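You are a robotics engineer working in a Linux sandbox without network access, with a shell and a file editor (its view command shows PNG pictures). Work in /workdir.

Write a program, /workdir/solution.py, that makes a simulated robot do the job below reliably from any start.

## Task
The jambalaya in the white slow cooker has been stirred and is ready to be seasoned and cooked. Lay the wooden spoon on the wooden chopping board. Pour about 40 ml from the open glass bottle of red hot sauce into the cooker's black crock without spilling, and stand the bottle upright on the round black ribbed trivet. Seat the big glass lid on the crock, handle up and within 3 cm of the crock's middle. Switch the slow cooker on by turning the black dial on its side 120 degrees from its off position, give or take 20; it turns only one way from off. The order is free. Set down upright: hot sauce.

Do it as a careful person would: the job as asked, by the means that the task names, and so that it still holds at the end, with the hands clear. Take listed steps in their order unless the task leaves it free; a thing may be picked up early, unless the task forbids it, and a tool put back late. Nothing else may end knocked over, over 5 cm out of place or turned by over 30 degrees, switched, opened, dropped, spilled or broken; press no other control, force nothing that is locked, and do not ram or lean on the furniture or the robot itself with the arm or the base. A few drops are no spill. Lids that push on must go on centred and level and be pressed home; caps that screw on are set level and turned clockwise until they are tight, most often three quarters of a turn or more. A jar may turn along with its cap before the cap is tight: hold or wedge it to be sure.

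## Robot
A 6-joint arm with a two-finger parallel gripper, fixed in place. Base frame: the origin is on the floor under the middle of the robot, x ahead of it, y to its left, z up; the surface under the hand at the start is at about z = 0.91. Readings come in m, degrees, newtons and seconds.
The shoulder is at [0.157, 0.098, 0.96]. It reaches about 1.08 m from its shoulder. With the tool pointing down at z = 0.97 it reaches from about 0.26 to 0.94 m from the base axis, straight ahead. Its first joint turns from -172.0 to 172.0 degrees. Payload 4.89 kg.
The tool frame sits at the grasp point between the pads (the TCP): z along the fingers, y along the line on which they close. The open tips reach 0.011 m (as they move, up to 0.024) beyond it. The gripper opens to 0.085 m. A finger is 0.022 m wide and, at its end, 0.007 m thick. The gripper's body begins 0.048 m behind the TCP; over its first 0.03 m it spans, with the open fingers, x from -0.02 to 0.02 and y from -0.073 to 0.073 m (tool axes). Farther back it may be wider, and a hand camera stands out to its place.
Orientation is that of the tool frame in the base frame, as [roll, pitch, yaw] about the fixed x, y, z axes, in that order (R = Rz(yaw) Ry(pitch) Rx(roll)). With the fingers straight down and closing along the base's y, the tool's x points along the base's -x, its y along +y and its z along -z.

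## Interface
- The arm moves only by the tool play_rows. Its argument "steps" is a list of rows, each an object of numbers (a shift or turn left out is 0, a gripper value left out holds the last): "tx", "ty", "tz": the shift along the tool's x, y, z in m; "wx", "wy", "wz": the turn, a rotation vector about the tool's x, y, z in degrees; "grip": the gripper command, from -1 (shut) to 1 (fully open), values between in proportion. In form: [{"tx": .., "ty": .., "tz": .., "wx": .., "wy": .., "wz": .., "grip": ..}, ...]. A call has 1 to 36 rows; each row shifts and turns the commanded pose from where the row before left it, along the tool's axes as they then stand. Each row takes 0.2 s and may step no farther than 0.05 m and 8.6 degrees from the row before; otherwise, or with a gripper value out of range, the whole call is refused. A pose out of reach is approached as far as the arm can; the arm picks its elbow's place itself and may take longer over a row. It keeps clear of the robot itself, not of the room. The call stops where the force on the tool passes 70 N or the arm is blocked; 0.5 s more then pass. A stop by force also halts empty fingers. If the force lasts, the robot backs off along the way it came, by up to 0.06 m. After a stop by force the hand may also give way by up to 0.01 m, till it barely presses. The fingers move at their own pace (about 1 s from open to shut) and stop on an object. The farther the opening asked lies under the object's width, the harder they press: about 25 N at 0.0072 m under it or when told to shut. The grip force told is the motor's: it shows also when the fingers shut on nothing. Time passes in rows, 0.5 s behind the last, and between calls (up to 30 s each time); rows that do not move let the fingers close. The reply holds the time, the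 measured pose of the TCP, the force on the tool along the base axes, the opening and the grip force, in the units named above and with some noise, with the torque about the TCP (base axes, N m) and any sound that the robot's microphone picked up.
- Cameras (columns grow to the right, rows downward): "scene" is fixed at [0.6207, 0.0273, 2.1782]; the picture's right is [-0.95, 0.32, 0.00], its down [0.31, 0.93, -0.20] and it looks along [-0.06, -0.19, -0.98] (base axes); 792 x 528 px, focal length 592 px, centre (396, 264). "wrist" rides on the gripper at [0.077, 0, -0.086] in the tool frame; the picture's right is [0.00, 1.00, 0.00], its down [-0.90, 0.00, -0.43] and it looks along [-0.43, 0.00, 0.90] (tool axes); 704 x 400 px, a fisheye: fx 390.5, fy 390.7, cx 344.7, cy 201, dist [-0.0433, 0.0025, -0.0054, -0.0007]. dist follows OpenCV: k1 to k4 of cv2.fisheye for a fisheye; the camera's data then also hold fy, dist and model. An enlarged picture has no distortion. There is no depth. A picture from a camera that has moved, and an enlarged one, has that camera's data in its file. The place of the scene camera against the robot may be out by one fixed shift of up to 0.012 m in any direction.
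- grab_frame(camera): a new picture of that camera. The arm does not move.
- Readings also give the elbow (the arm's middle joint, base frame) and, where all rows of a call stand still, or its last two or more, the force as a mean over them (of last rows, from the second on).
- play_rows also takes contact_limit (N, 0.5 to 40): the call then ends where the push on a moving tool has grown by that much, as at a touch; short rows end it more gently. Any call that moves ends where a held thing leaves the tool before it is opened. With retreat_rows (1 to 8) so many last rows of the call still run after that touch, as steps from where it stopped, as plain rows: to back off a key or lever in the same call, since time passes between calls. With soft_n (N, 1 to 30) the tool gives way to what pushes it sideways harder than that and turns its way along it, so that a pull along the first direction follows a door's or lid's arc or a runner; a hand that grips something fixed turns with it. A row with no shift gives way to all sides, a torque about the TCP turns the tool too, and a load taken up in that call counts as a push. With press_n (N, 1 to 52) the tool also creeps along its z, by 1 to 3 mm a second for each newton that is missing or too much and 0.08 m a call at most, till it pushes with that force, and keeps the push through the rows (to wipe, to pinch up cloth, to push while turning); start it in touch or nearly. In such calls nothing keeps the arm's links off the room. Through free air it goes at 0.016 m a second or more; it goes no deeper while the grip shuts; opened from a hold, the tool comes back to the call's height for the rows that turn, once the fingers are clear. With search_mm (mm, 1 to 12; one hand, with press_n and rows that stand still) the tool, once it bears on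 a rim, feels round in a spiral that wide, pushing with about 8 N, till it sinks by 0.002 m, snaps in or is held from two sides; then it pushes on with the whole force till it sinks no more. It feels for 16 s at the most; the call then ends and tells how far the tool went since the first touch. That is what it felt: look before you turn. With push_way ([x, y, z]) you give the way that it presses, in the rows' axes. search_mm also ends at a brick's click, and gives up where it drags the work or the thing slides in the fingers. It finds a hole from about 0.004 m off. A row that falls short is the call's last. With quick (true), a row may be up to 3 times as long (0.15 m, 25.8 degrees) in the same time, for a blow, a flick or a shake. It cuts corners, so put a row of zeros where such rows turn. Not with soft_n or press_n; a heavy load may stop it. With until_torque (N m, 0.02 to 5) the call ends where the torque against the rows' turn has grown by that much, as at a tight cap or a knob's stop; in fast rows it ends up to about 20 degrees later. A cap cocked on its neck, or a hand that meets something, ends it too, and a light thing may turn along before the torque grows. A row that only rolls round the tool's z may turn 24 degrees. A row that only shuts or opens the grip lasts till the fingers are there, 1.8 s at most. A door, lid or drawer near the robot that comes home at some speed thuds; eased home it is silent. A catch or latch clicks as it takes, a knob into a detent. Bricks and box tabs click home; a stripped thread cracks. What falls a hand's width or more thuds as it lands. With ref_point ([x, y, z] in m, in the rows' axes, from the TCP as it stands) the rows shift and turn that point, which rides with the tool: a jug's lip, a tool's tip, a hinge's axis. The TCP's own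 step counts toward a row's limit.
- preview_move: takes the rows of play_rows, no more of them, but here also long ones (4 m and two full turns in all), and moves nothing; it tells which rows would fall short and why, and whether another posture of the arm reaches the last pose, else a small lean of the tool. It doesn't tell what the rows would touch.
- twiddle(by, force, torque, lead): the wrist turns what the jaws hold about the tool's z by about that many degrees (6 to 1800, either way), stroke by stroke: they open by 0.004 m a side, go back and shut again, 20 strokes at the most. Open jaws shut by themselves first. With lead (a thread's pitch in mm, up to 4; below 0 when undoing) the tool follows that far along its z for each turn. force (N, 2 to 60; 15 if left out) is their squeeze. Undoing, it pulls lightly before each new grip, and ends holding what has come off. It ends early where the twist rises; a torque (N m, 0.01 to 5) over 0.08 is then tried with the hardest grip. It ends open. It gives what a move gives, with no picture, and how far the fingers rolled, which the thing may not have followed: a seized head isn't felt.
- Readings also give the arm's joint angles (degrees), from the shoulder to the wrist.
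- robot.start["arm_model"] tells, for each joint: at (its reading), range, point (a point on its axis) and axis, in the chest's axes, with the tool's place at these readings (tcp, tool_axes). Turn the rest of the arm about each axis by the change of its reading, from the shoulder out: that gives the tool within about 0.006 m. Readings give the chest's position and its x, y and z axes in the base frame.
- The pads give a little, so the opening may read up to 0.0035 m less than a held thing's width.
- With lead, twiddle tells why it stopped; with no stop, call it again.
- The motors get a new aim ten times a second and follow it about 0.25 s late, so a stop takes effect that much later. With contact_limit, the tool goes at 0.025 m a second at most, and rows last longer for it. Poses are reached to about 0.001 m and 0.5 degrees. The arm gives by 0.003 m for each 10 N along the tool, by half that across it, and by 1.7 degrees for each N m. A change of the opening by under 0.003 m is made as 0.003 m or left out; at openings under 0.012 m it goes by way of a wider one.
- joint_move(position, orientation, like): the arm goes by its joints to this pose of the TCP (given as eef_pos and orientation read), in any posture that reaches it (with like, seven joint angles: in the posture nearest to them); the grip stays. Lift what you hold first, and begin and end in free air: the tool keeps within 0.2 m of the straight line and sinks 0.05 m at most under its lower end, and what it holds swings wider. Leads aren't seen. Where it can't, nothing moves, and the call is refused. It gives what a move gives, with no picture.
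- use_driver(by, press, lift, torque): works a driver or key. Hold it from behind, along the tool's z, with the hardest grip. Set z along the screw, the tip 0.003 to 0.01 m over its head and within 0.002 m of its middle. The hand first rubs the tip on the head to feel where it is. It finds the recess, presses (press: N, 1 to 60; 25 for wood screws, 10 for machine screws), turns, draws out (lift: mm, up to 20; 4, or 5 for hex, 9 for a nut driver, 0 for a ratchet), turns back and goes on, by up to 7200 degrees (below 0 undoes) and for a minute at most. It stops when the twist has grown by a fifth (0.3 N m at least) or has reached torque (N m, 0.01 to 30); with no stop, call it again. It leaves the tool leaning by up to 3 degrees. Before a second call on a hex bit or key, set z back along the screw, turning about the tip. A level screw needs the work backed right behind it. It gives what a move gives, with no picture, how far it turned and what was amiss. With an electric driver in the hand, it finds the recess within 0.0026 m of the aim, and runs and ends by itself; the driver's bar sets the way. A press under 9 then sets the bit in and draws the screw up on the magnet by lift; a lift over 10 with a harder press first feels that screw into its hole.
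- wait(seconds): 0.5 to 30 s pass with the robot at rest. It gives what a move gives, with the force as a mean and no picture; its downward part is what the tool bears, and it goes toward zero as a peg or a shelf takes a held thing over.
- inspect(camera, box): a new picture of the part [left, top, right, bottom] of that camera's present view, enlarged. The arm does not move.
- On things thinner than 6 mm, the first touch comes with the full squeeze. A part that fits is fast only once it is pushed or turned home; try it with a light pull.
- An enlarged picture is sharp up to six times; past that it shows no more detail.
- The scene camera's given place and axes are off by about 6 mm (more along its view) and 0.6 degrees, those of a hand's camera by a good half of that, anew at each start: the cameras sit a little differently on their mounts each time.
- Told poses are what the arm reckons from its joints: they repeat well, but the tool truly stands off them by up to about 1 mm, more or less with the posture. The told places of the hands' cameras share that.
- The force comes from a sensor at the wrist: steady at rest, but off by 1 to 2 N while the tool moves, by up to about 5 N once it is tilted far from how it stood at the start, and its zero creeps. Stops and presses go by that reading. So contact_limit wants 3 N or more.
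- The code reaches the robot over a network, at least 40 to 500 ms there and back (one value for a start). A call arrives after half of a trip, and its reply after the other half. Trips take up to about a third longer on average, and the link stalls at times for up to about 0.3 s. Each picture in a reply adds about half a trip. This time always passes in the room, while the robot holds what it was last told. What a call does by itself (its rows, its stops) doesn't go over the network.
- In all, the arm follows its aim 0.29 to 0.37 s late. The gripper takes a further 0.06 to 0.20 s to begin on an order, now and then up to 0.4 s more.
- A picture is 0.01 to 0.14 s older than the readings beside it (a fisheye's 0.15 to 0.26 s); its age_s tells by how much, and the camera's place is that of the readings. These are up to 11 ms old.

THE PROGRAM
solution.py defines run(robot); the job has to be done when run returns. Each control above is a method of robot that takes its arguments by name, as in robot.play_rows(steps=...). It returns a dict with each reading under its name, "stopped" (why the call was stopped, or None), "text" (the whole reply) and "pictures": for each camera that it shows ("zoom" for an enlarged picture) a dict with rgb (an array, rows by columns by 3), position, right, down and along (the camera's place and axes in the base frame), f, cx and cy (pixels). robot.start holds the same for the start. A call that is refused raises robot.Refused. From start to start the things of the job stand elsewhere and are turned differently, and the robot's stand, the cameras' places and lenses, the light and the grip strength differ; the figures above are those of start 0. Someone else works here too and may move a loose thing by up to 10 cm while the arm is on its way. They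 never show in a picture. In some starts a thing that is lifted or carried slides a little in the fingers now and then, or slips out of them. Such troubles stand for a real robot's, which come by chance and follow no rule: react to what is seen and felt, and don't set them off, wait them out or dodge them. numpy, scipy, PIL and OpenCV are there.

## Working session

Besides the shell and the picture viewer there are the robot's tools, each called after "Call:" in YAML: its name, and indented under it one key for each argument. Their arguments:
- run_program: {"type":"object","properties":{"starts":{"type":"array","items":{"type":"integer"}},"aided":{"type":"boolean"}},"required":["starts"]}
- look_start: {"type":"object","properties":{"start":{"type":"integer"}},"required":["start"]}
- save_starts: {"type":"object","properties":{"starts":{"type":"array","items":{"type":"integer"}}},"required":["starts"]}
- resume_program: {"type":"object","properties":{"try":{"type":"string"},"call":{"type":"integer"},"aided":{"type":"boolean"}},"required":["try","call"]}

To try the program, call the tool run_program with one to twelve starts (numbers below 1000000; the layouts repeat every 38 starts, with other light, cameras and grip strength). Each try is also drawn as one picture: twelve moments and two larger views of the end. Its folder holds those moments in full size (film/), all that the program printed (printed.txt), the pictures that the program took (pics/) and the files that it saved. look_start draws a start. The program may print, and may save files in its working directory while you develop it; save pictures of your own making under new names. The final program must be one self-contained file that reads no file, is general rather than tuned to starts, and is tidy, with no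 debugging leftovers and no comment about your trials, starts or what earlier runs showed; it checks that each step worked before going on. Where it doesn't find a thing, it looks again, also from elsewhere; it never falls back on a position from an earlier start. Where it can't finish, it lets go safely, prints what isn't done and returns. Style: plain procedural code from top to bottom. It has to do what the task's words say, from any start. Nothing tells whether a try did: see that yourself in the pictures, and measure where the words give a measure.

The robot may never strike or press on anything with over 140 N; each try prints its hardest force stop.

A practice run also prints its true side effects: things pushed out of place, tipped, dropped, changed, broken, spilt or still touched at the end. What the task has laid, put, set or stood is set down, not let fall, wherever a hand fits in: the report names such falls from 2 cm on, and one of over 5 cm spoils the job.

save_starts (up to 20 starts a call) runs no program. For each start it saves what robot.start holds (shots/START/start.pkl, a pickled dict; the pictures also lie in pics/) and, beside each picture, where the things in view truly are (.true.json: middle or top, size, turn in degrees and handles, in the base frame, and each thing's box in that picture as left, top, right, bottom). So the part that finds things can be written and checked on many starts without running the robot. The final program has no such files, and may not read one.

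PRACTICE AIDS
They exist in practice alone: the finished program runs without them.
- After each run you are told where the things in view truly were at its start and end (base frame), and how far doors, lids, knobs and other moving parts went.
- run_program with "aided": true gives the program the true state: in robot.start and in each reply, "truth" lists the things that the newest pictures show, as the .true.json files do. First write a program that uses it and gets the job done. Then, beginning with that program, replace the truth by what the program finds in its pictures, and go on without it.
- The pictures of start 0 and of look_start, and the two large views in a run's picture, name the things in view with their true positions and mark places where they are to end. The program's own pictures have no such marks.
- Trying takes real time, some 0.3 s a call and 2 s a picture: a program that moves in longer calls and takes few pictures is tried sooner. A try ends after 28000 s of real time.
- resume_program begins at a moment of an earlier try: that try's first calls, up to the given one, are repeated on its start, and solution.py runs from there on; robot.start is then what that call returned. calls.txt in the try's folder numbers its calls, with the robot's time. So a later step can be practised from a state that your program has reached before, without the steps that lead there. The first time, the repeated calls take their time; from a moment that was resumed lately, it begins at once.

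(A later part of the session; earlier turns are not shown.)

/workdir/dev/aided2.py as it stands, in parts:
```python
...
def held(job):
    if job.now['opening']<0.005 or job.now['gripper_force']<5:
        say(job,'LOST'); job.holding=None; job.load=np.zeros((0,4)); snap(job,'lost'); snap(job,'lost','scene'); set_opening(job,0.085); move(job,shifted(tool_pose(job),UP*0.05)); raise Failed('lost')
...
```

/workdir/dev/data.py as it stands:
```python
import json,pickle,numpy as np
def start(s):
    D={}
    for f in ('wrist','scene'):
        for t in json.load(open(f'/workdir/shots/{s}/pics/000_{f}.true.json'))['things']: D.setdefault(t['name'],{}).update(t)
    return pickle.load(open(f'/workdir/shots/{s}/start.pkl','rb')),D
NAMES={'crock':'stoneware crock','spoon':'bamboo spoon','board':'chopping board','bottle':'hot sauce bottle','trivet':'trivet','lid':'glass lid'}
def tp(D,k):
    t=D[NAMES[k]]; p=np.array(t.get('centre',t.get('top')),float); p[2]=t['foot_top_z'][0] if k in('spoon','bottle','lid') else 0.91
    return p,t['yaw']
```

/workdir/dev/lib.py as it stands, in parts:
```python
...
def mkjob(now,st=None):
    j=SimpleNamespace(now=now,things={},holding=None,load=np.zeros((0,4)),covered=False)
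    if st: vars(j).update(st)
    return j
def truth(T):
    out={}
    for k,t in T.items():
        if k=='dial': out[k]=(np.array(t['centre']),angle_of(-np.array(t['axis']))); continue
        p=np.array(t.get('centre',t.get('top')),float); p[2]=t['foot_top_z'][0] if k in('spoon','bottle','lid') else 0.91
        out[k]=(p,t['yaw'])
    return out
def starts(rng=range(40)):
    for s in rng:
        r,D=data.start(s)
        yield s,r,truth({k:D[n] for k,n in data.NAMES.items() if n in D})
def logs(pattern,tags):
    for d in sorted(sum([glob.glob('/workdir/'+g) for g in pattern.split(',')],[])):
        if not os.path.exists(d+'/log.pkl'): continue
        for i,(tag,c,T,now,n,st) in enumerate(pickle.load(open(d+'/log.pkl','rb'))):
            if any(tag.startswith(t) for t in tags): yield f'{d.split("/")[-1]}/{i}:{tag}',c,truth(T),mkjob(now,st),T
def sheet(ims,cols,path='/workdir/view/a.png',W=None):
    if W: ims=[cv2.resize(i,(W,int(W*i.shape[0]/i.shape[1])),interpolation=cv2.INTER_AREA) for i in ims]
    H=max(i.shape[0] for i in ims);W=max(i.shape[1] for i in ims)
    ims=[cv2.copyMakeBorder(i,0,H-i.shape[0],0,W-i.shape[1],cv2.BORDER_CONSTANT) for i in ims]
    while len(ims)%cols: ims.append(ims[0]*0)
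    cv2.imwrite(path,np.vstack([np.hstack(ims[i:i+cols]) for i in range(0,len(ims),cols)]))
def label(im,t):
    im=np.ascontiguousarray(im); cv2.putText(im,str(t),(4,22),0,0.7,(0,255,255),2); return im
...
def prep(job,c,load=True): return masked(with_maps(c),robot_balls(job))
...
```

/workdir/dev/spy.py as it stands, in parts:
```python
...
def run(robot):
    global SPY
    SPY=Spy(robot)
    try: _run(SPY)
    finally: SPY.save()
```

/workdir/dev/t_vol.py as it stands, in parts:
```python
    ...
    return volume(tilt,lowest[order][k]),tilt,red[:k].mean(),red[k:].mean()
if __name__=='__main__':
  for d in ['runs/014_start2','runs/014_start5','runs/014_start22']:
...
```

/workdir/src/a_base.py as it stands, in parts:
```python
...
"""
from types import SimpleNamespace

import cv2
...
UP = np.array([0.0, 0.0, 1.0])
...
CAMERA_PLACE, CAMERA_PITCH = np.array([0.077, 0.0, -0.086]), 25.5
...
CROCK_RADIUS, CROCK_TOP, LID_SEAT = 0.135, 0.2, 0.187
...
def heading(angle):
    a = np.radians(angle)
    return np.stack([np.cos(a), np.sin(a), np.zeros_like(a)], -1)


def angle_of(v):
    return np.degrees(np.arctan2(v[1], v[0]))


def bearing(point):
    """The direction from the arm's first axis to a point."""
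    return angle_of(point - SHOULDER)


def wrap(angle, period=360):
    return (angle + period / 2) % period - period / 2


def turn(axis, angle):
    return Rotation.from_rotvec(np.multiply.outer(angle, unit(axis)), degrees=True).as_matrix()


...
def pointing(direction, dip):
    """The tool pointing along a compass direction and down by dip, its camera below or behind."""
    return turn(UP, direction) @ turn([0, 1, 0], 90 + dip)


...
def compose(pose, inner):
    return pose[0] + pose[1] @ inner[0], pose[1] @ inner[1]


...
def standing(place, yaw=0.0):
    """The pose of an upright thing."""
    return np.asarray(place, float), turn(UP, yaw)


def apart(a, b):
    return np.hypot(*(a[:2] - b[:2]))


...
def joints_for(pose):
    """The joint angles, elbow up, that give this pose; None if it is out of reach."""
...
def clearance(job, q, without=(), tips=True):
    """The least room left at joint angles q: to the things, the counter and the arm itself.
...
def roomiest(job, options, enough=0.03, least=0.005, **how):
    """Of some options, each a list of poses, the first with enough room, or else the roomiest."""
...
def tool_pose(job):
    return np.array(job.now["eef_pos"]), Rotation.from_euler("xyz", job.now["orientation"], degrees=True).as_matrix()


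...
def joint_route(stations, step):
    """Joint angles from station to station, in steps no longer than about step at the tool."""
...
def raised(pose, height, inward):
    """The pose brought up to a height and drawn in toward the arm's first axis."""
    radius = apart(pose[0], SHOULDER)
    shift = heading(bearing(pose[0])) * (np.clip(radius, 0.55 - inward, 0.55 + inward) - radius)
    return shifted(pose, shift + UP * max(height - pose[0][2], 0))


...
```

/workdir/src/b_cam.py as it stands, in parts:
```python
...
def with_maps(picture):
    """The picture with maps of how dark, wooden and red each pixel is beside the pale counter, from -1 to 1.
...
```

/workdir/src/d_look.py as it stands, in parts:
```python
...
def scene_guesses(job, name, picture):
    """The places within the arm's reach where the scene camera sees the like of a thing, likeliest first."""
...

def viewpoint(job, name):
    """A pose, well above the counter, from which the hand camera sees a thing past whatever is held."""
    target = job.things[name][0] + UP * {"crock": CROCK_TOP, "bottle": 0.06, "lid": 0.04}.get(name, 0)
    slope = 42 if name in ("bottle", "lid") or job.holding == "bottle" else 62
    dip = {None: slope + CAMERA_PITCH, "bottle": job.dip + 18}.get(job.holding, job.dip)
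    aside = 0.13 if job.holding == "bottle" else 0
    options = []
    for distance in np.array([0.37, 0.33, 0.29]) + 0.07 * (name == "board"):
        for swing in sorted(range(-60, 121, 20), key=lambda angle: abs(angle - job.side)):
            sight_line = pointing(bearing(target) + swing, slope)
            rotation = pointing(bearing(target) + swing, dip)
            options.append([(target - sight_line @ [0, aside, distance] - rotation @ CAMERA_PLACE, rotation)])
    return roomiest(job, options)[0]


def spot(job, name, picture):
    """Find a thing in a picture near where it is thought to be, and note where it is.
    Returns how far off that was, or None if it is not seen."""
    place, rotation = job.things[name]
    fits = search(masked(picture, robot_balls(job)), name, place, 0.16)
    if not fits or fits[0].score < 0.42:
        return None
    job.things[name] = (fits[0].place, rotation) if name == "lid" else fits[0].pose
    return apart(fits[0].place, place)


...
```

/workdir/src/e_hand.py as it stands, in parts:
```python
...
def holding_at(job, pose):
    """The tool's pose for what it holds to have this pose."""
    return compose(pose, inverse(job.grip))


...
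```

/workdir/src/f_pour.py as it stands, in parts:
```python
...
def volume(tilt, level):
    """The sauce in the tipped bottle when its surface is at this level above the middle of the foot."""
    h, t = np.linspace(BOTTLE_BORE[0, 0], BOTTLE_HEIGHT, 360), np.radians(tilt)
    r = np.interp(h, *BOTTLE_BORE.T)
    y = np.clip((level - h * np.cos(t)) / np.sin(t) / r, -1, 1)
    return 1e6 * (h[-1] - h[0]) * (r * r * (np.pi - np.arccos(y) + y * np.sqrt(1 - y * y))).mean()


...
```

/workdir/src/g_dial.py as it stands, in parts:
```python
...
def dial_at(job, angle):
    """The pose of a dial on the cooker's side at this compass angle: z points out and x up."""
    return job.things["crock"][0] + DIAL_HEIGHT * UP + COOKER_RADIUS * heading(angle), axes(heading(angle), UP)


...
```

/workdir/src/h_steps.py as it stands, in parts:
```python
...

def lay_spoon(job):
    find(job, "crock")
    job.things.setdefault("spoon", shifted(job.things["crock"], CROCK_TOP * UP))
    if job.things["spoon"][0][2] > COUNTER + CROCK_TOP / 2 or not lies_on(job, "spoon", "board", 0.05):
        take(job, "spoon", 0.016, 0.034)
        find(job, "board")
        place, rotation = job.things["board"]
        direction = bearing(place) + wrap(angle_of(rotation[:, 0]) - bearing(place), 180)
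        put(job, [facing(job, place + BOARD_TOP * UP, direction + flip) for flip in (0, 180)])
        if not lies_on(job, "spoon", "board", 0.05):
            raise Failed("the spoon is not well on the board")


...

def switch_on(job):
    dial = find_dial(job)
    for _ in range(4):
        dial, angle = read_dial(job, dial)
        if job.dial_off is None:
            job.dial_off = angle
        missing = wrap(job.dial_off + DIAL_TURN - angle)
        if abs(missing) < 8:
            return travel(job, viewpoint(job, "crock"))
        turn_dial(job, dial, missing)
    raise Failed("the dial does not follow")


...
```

View /workdir/runs/015_start3/film.png

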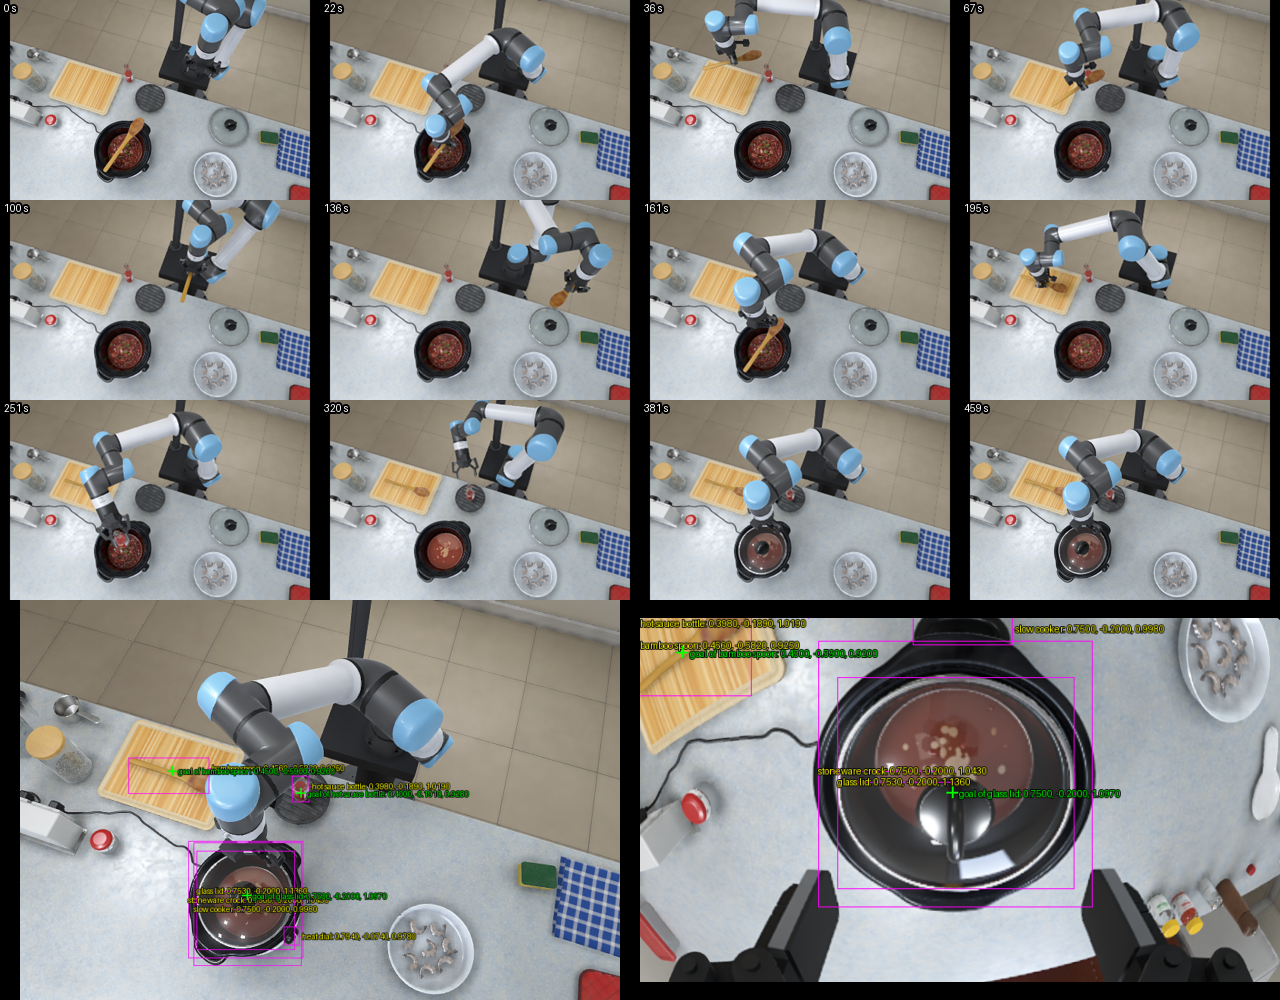

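```bash
cd /workdir && python - <<'E'
import sys; sys.path.insert(0,'dev')
from lib import *
ims=[]
for n,c,T,job,TT in logs('runs/015_start3',['']):
    i=int(n.split('/')[1].split(':')[0]); print(n,end='; ')
    if '+' in n and 'wrist' in n and (i<7 or i>22) or 'find_lid' in n or 'find_bottle' in n:
        v=prep(job,c); im=c['rgb'][...,::-1].copy(); m=np.isnan(v['maps']['dark']); im[m]=im[m]//2+np.array([60,0,0],np.uint8)
        ims.append(label(im,n[11:]))
sheet(ims,3,W=560)
L=pickle.load(open('runs/015_start4/calls.pkl','rb')); now=L[0][2]; print(now)
job=mkjob(now); q=joints_for(tool_pose(job)); print(q, clearance(job,q))
E
```

```text
015_start3/0:start_:scene; 015_start3/1:start_:wrist; 015_start3/2:find_crock:wrist; 015_start3/3:find_spoon:wrist; 015_start3/4:take_spoon:wrist; 015_start3/5:find_board+spoon:wrist; 015_start3/6:guesses_board+spoon:scene; 015_start3/7:find_board+spoon:wrist; 015_start3/8:find_board+spoon:wrist; 015_start3/9:find_board+spoon:wrist; 015_start3/10:find_board+spoon:wrist; 015_start3/11:find_board+spoon:wrist; 015_start3/12:find_board+spoon:wrist; 015_start3/13:find_board+spoon:wrist; 015_start3/14:find_board+spoon:wrist; 015_start3/15:find_board+spoon:wrist; 015_start3/16:find_board+spoon:wrist; 015_start3/17:find_board+spoon:wrist; 015_start3/18:find_board+spoon:wrist; 015_start3/19:find_board+spoon:wrist; 015_start3/20:find_board+spoon:wrist; 015_start3/21:find_board+spoon:wrist; 015_start3/22:find_board+spoon:wrist; 015_start3/23:find_crock:wrist; 015_start3/24:find_spoon:wrist; 015_start3/25:take_spoon:wrist; 015_start3/26:guesses_board+spoon:scene; 015_start3/27:find_board+spoon:wrist; 015_start3/28:find_spoon:wrist; 015_start3/29:find_bottle:wrist; 015_start3/30:take_bottle:wrist; 015_start3/31:find_crock+bottle:wrist; 015_start3/32:sauce_left_+bottle:zoom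; 015_start3/33:sauce_left_+bottle:zoom; 015_start3/34:sauce_left_+bottle:zoom; 015_start3/35:sauce_left_+bottle:zoom; 015_start3/36:find_trivet+bottle:wrist; 015_start3/37:find_bottle:wrist; 015_start3/38:find_lid:wrist; 015_start3/39:take_lid:wrist; 015_start3/40:find_crock+lid:wrist; 015_start3/41:find_crock:wrist; 015_start3/42:find_crock:wrist; 015_start3/43:find_dial_:wrist; 015_start3/44:read_dial_:wrist; 015_start3/45:read_dial_:wrist; 015_start3/46:read_dial_:wrist; {'stopped': None, 'time_s': 0.0, 'eef_pos': [0.3864, -0.0354, 1.3065], 'orientation': [-180.0, 0.0, -180.0], 'ft_force': [0.0, 0.0, 0.0], 'moment': [0.0, 0.0, 0.0], 'opening': 0.0852, 'gripper_force': 0.0, 'joint angles': [-30.2, -19.8, 0.0, 81.0, 61.2, 90.0, -30.3], 'elbow': [-0.061, 0.079, 1.3599], 'chest position': [-0.0, -0.0001, 0.9601], 'chest axes': [[1.0, -0.0002, 0.0], [0.0002, 1.0, 0.0], [0.0, 0.0, 1.0]]}
[-30.278 -19.794  81.033  61.24   90.    -30.278] 0.027857652795640633
```

View /workdir/view/a.png

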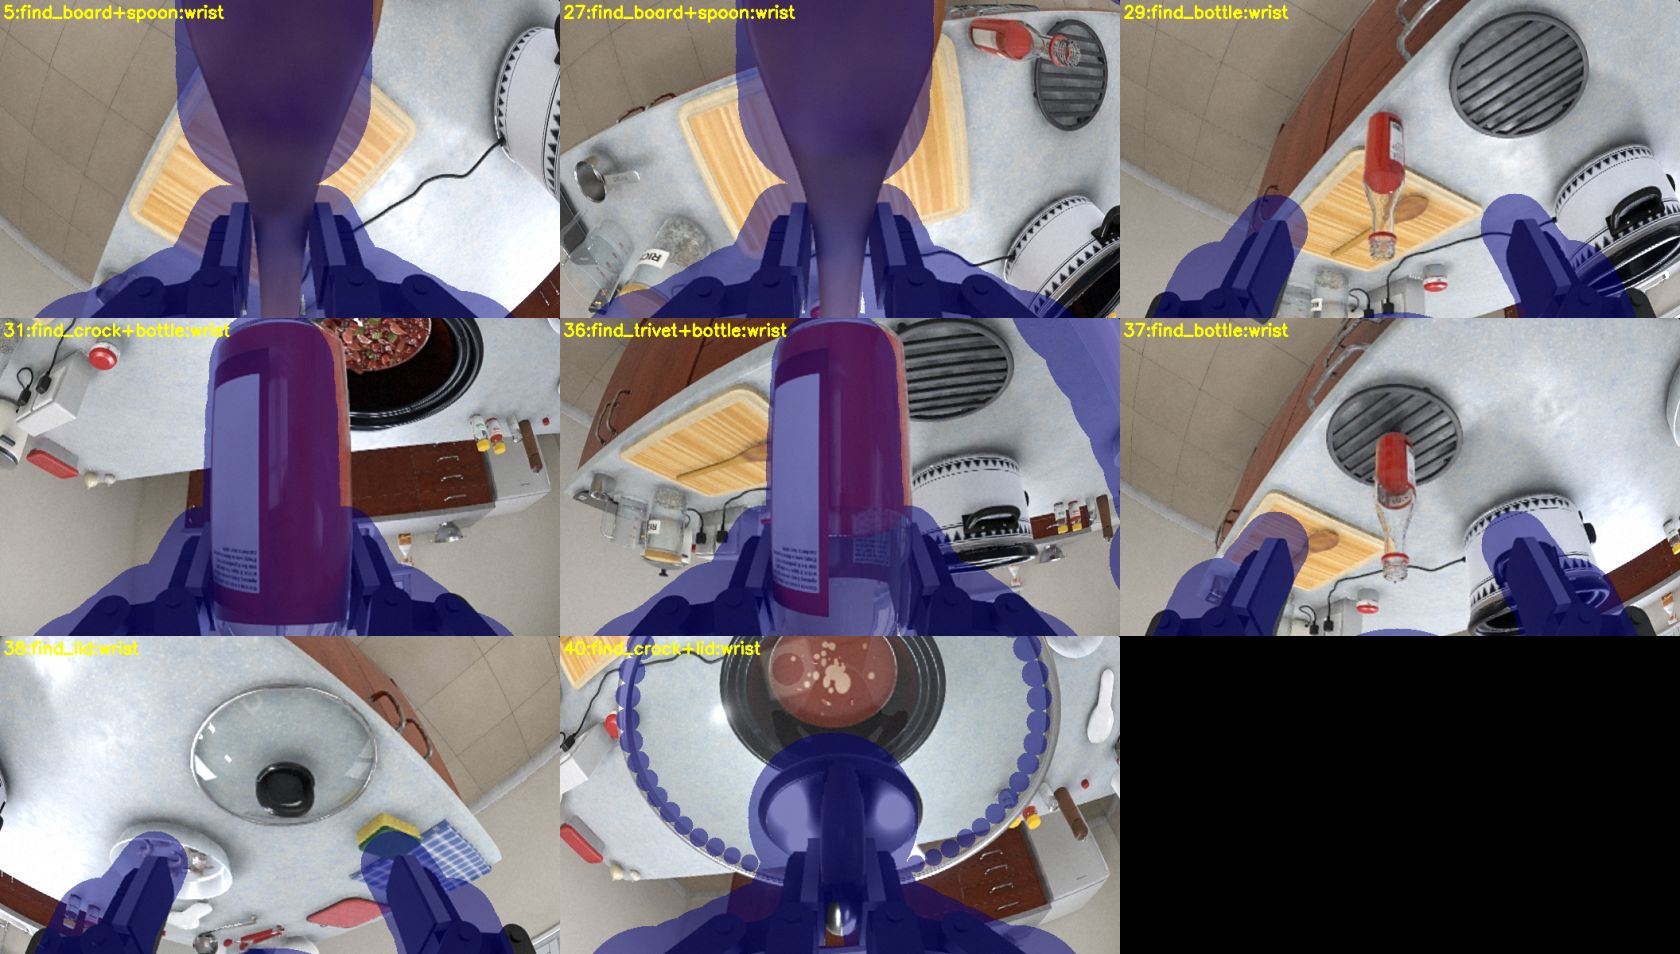

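```bash
cd /workdir && cat > dev/t_route.py <<'E'
from lib import *
import lib
s,r,T=next(starts([int(sys.argv[1])]))
job=SimpleNamespace(robot=None,now=r,things={},side=0,holding=None,grip=None,dip=0,width=0,load=np.zeros((0,4)))
scene=with_maps(r['pictures']['scene'])
for name in ("crock","board","trivet","bottle","lid"):
    for pose in scene_guesses(job,name,scene)[:1]: job.things[name]=pose; print(name,pose[0],T[name][0])
goal=viewpoint(job,'crock'); start=tool_pose(job); print(goal[0],joints_for(goal),clearance(job,joints_for(goal)),clearance(job,joints_for(start)))
for st in ([start,goal],[start,raised(start,1.18,0.4),raised(goal,1.18,0.4),goal]):
    route=joint_route([joints_for(p) for p in st],0.035)
    print(np.abs(np.diff([joints_for(start)]+route,axis=0)).max(),np.round([clearance(job,q) for q in route],3))
E
cd dev; python t_route.py 4; sed -n 1,10p ../runs/015_start4/calls.txt
```

```text
crock [ 0.797 -0.253  0.91 ] [ 0.8  -0.25  0.91]
board [ 0.491 -0.641  0.91 ] [ 0.5  -0.64  0.91]
trivet [ 0.498 -0.211  0.91 ] [ 0.5  -0.21  0.91]
bottle [ 0.49  -0.389  0.91 ] [ 0.492 -0.385  0.91 ]
lid [0.459 0.125 0.91 ] [0.463 0.125 0.91 ]
1 3.6 s wait
2 3.9 s grab_frameTraceback (most recent call last):
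  File "/workdir/dev/t_route.py", line 8, in <module>
    goal=viewpoint(job,'crock'); start=tool_pose(job); print(goal[0],joints_for(goal),clearance(job,joints_for(goal)),clearance(job,joints_for(start)))
  File "/workdir/src/d_look.py", line 63, in viewpoint
    return roomiest(job, options)[0]
           ~~~~~~~~^^^^^^^^^^^^^^
  File "/workdir/src/a_base.py", line 209, in roomiest
    raise Failed("the arm has no room there")
lib.Failed: the arm has no room there
```

```bash
cd /workdir && python - <<'E'
p='src/d_look.py'; s=open(p).read()
def rep(a,b):
    global s
    assert s.count(a)==1,(s.count(a),a); s=s.replace(a,b)
old=s[s.index('def viewpoint'):s.index('def spot')]
rep(old,'''def viewpoint(job, name):
    """A pose, well above the counter, from which the hand camera sees a thing; beside whatever is held."""
    target = job.things[name][0] + UP * {"crock": CROCK_TOP, "bottle": 0.06, "lid": 0.04}.get(name, 0)
    steepest = {"bottle": 42, "lid": 42}.get(job.holding or name, 62)
    swings = sorted(range(-60, 121, 20), key=lambda swing: abs(swing - job.side))
    options = []
    for distance, slope, swing, aside in product(np.array([0.37, 0.32]) + 0.07 * (name == "board"), (steepest, steepest - 10),
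                                                 swings, (0.6, -0.6) if job.holding else (0,)):
        dip = {None: slope + CAMERA_PITCH, "bottle": job.dip + 30}.get(job.holding, job.dip)
        eye = target - distance * pointing(bearing(target) + swing, slope) @ [0, aside, 1]
        rotation = pointing(bearing(target) + swing, dip)
        options.append([(eye - rotation @ CAMERA_PLACE, rotation)])
    return roomiest(job, options)[0]


''')
rep('''    job.things[name] = (fits[0].place, rotation) if name == "lid" else fits[0].pose
    return apart(fits[0].place, place)
''','''    off = apart(fits[0].place, place)
    if name == "lid":
        job.things[name] = fits[0].place, rotation
    elif name != "crock" or not job.holding or off > 0.015:  # An empty hand gets the better view of the crock.
        job.things[name] = fits[0].pose
    return off
''')
open(p,'w').write(s)
p='src/a_base.py'; s=open(p).read()
rep("from types import SimpleNamespace\n","from itertools import product\nfrom types import SimpleNamespace\n")
open(p,'w').write(s)
E
cat > dev/fake.py <<'E'
"""Kinematic dry run of the whole program over all layouts, with perception replaced by the truth."""
from lib import *
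import lib,traceback
class Fake:
    class Refused(Exception): pass
    def __init__(s,r,T):
        s.start=r; s.pose=tool_pose(SimpleNamespace(now=r)); s.open=0.085; s.T=T; s.rows=0; s.calls=0; s.minroom=(9,''); s.job=None; s.q=joints_for(s.pose); s.log=[]
    def reply(s,stop=None):
        return {'eef_pos':list(s.pose[0]),'orientation':list(Rotation.from_matrix(s.pose[1]).as_euler('xyz',degrees=True)),'opening':s.open,'stopped':stop,'joint angles':np.insert(s.q,2,0)}
    def wait(s,seconds): return s.reply()
    def play_rows(s,steps,contact_limit=None):
        s.calls+=1; f=sys._getframe(); names=[]
        while f: names.append(f.f_code.co_name); f=f.f_back
        for row in steps:
            s.rows+=1
            if 'grip' in row:
                s.open=(row['grip']+1)/2*0.085
                if row['grip']==-1: s.open={'lay_spoon':0.0256,'season':0.0445,'cover':0.0124,'switch_on':0.045}[[n for n in names if n in('lay_spoon','season','cover','switch_on')][0]]
            t=np.array([row.get(k,0) for k in('tx','ty','tz')]); w=np.array([row.get(k,0) for k in('wx','wy','wz')])
            assert np.linalg.norm(t)<=0.05 and np.linalg.norm(w)<=8.6
            s.pose=compose(s.pose,(t,Rotation.from_rotvec(w,degrees=True).as_matrix()))
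            q=joints_for(s.pose)
            if q is None: print('    UNREACHABLE in',names[1:6]); return s.reply('unreachable')
            if abs(q-s.q).max()>30: print('    JUMP in',names[1:6],s.q,q)
            s.q=q
            if s.job:
                room=clearance(s.job,q,tips='travel' in names or 'tip' in names)
                if room<s.minroom[0]: s.minroom=(room,'<'.join(n for n in names[2:6]),q.round())
            if 'lower' in names and s.pose[0][2]<holding_at(s.job,s.job.things[s.job.holding])[0][2]+0.0001: return s.reply('touch')
        return s.reply()
def fspot(job,name,picture):
    R=job.robot; R.job=job; p,y=R.T[name]; place=job.things[name][0]
    if abs(place[2]-p[2])>0.005: return 0.0
    off=apart(p,place)
    if off>0.17: return None
    job.things[name]=standing(p,y); return off
V=[0]
def fsauce(job):
    return V[0]
def ftip(job,d,t):
    _tip(job,d,t); V[0]=min(V[0],volume(max(t,1),0.183*np.cos(np.radians(t))-0.008*np.sin(np.radians(t)))+10) if t>60 else V[0]
A=[0]
def fturn(job,dial,by): _turn(job,dial,by); A[0]+=by
_tip,_turn=lib.tip,lib.turn_dial
lib.tip=ftip; lib.turn_dial=fturn; lib.sauce_left=fsauce; lib.spot=fspot
lib.look=lambda job,*a,**k:{}; lib.with_maps=lambda p:p; lib.masked=lambda p,b:p
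lib.scene_guesses=lambda job,name,pic:[standing(*job.robot.T[name])]
lib.handle_direction=lambda pic,place:CUR['lid'][1]
def fdial(job,pic):
    d=dial_at(job,CUR['crock'][1]-90); eye=compose(tool_pose(job),(CAMERA_PLACE,np.eye(3)))[0]
    a=wrap(angle_of(eye-job.things['crock'][0])-angle_of(d[1][:,2]))
    if abs(a)>50: print('    dial seen at',a)
    return d if abs(a)<60 else None
lib.spot_dial=fdial; lib.pointer_angle=lambda p,d:A[0]-90
if __name__=='__main__':
    shift=float(sys.argv[1]); rng=np.random.default_rng(int(sys.argv[2]))
    for s,r,T in starts([int(x) for x in sys.argv[3:]] or range(38)):
        if 'board' not in T: T['board']=(T['crock'][0]+[-0.3,-0.39,0],-93)
        note=''
        if shift:
            RAD={'bottle':0.03,'trivet':0.09,'lid':0.115,'board':0.16,'crock':0.16}
            k=rng.choice(['bottle','trivet','lid','board'])
            for _ in range(100):
                p=T[k][0]+heading(rng.uniform(0,360))*shift
                edge=(turn(UP,161-T['crock'][1])@(p-T['crock'][0]))[0]
                if all(apart(p,T[o][0])>RAD[k]+RAD[o] for o in RAD if o!=k) and edge>-0.46+0.5*RAD[k]: T[k]=(p,T[k][1]); note=f'{k} at {p[:2].round(2)}'; break
        CUR=T; V[0]=rng.uniform(80,140); A[0]=0; R=Fake(r,T); t=time.time(); print(s,note,end=' ')
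        try: run(R)
        except Exception: traceback.print_exc(limit=-3)
        print('      rows',R.rows,'room %.3f'%R.minroom[0],R.minroom[1:],'%.1fs'%(time.time()-t))
E
cd dev; python fake.py 0 0 2>&1 | paste -sd' ' | sed 's/s \([0-9]\+\)  /s\n\1 /g' | cut -c1-330
```

```text
/workdir/src/e_hand.py:52: RuntimeWarning: invalid value encountered in arcsin   job.grip, job.dip = compose(inverse(tool_pose(job)), job.things[name]), np.degrees(np.arcsin(-grasp[1][2, 2])) 0  Done, with 40 ml poured.       rows 772 room 0.007 ('travel<find<season<run', array([-106.,  -30.,  108.,   70.,   55., -102.])) 1.6s
1 there is no clear way for the arm Done, with 40 ml poured.       rows 807 room 0.008 ('move<take<season<run', array([ -84.,    7.,  121.,  114.,   31., -107.])) 1.7s
2 there is no clear way for the arm Done, with 40 ml poured.       rows 780 room 0.008 ('move<take<season<run', array([ -81.,    5.,  123.,  111.,   32., -110.])) 1.6s
3 there is no clear way for the arm Done, with 40 ml poured.       rows 908 room 0.008 ('move<take<season<run', array([ -92.,   13.,  105.,   65.,   55., -156.])) 2.1s
4 Done, with 40 ml poured.       rows 735 room 0.008 ('move<take<season<run', array([ -78.,   11.,  117.,  118.,   31., -102.])) 0.9s
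5 Done, with 40 ml poured.       rows 743 room 0.008 ('move<take<season<run', array([ -89.,   10.,  113.,   95.,   35., -123.])) 1.0s
6 Done, with 40 ml poured.       rows 738 room 0.008 ('move<take<season<run', array([-75.,  21., 106., 125.,  30., -93.])) 1.0s
7 Done, with 40 ml poured.       rows 718 room 0.008 ('move<take<season<run', array([-81.,  21., 106., 125.,  30., -93.])) 1.1s
8 there is no clear way for the arm Done, with 40 ml poured.       rows 841 room 0.008 ('move<take<season<run', array([ -89.,    8.,  112.,   79.,   42., -140.])) 2.1s
9 Done, with 40 ml poured.       rows 740 room 0.008 ('move<take<season<run', array([ -88.,    6.,  122.,  112.,   31., -109.])) 0.9s
10 Done, with 40 ml poured.       rows 768 room 0.008 ('move<take<season<run', array([ -93.,   17.,  100.,   72.,   45., -145.])) 1.0s
11 there is no clear way for the arm Done, with 40 ml poured.       rows 807 room 0.008 ('move<take<season<run', array([ -82.,    8.,  121.,  114.,   31., -106.])) 1.7s
12 there is no clear way for the arm Done, with 40 ml poured.       rows 802 room 0.008 ('move<take<season<run', array([ -88.,   10.,  113.,   95.,   35., -123.])) 1.5s
13 Done, with 40 ml poured.       rows 755 room 0.008 ('move<take<season<run', array([ -89.,   12.,  108.,   81.,   40., -137.])) 1.0s
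14 Done, with 40 ml poured.       rows 756 room 0.008 ('move<take<season<run', array([ -90.,    7.,  117.,   92.,   36., -127.])) 0.9s
15 Done, with 40 ml poured.       rows 738 room 0.008 ('move<turn_dial<fturn<switch_on', array([  5.,  52.,  58., 102., 157., 142.])) 1.1s
16 Done, with 40 ml poured.       rows 734 room 0.007 ('turn_dial<fturn<switch_on<run', array([  7.,  44.,  71., 103., 157., 147.])) 1.5s
17 Done, with 40 ml poured.       rows 808 room 0.006 ('travel<find<season<run', array([-104.,  -29.,  107.,   70.,   55., -103.])) 1.6s
18 there is no clear way for the arm Done, with 40 ml poured.       rows 836 room 0.008 ('move<take<season<run', array([ -91.,    6.,  114.,   78.,   43., -141.])) 1.8s
19 Done, with 40 ml poured.       rows 749 room 0.005 ('travel<find<season<run', array([-106.,  -30.,  107.,   71.,   55., -102.])) 1.4s
20 Done, with 40 ml poured.       rows 746 room 0.008 ('move<take<season<run', array([ -79.,   11.,  118.,  117.,   31., -103.])) 1.4s
21 Done, with 40 ml poured.       rows 747 room 0.008 ('move<take<season<run', array([ -83.,    9.,  120.,  115.,   31., -105.])) 1.1s
22 the board was not found the board was not found the board was not found the board was not found Not done: spoon on the board; sauce poured and bottle on the trivet; lid on the crock; cooker switched on (0 ml poured).       rows 342 room 0.033 ('travel<find<take<lay_spoon', array([ 16.,  28.,  22.,  51.,  89., -36.])) 2.3s
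23 there is no clear way for the arm Done, with 40 ml poured.       rows 860 room 0.008 ('travel<find<lies_on<season', array([-99., -40., 110.,  70.,  69., -90.])) 1.9s
24 Done, with 40 ml poured.       rows 741 room 0.008 ('move<take<season<run', array([ -85.,    7.,  121.,  113.,   31., -107.])) 1.3s
25 Done, with 40 ml poured.       rows 765 room 0.008 ('move<take<season<run', array([ -89.,    3.,  120.,   90.,   37., -130.])) 1.5s
26 there is no clear way for the arm Done, with 40 ml poured.       rows 815 room 0.008 ('move<take<season<run', array([ -79.,    5.,  123.,  111.,   32., -110.])) 1.7s
27 Done, with 40 ml poured.       rows 746 room 0.008 ('move<take<season<run', array([ -87.,   10.,  119.,  116.,   31., -104.])) 1.1s
28 there is no clear way for the arm Done, with 40 ml poured.       rows 844 room 0.008 ('move<take<season<run', array([ -93.,   15.,  103.,   72.,   46., -147.])) 1.9s
29 Done, with 40 ml poured.       rows 775 room 0.008 ('move<take<season<run', array([ -94.,    6.,  114.,   70.,   51., -152.])) 1.6s
30 Done, with 40 ml poured.       rows 747 room 0.008 ('move<take<season<run', array([ -92.,   15.,  105.,   82.,   39., -135.])) 1.0s
31 Done, with 40 ml poured.       rows 744 room 0.008 ('move<take<season<run', array([-75.,  20., 107., 124.,  30., -94.])) 1.0s
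32 Done, with 40 ml poured.       rows 745 room 0.008 ('move<take<season<run', array([ -84.,    7.,  121.,  114.,   31., -107.])) 1.1s
33 Done, with 40 ml poured.       rows 749 room 0.008 ('move<take<season<run', array([ -90.,   11.,  113.,   96.,   34., -123.])) 1.3s
34 there is no clear way for the arm Done, with 40 ml poured.       rows 808 room 0.008 ('move<take<season<run', array([ -80.,    7.,  121.,  114.,   31., -107.])) 2.2s
35 Done, with 40 ml poured.       rows 741 room 0.002 ('travel<find<lies_on<season', array([-106.,  -18.,  107.,   43.,   46., -146.])) 1.2s
36 Done, with 40 ml poured.       rows 762 room 0.008 ('move<turn_dial<fturn<switch_on', array([  5.,  52.,  58., 102., 157., 142.])) 1.3s
37 there is no clear way for the arm Done, with 40 ml poured.       rows 860 room 0.008 ('move<take<season<run', array([ -87.,    3.,  120.,   90.,   37., -130.])) 2.4s
```

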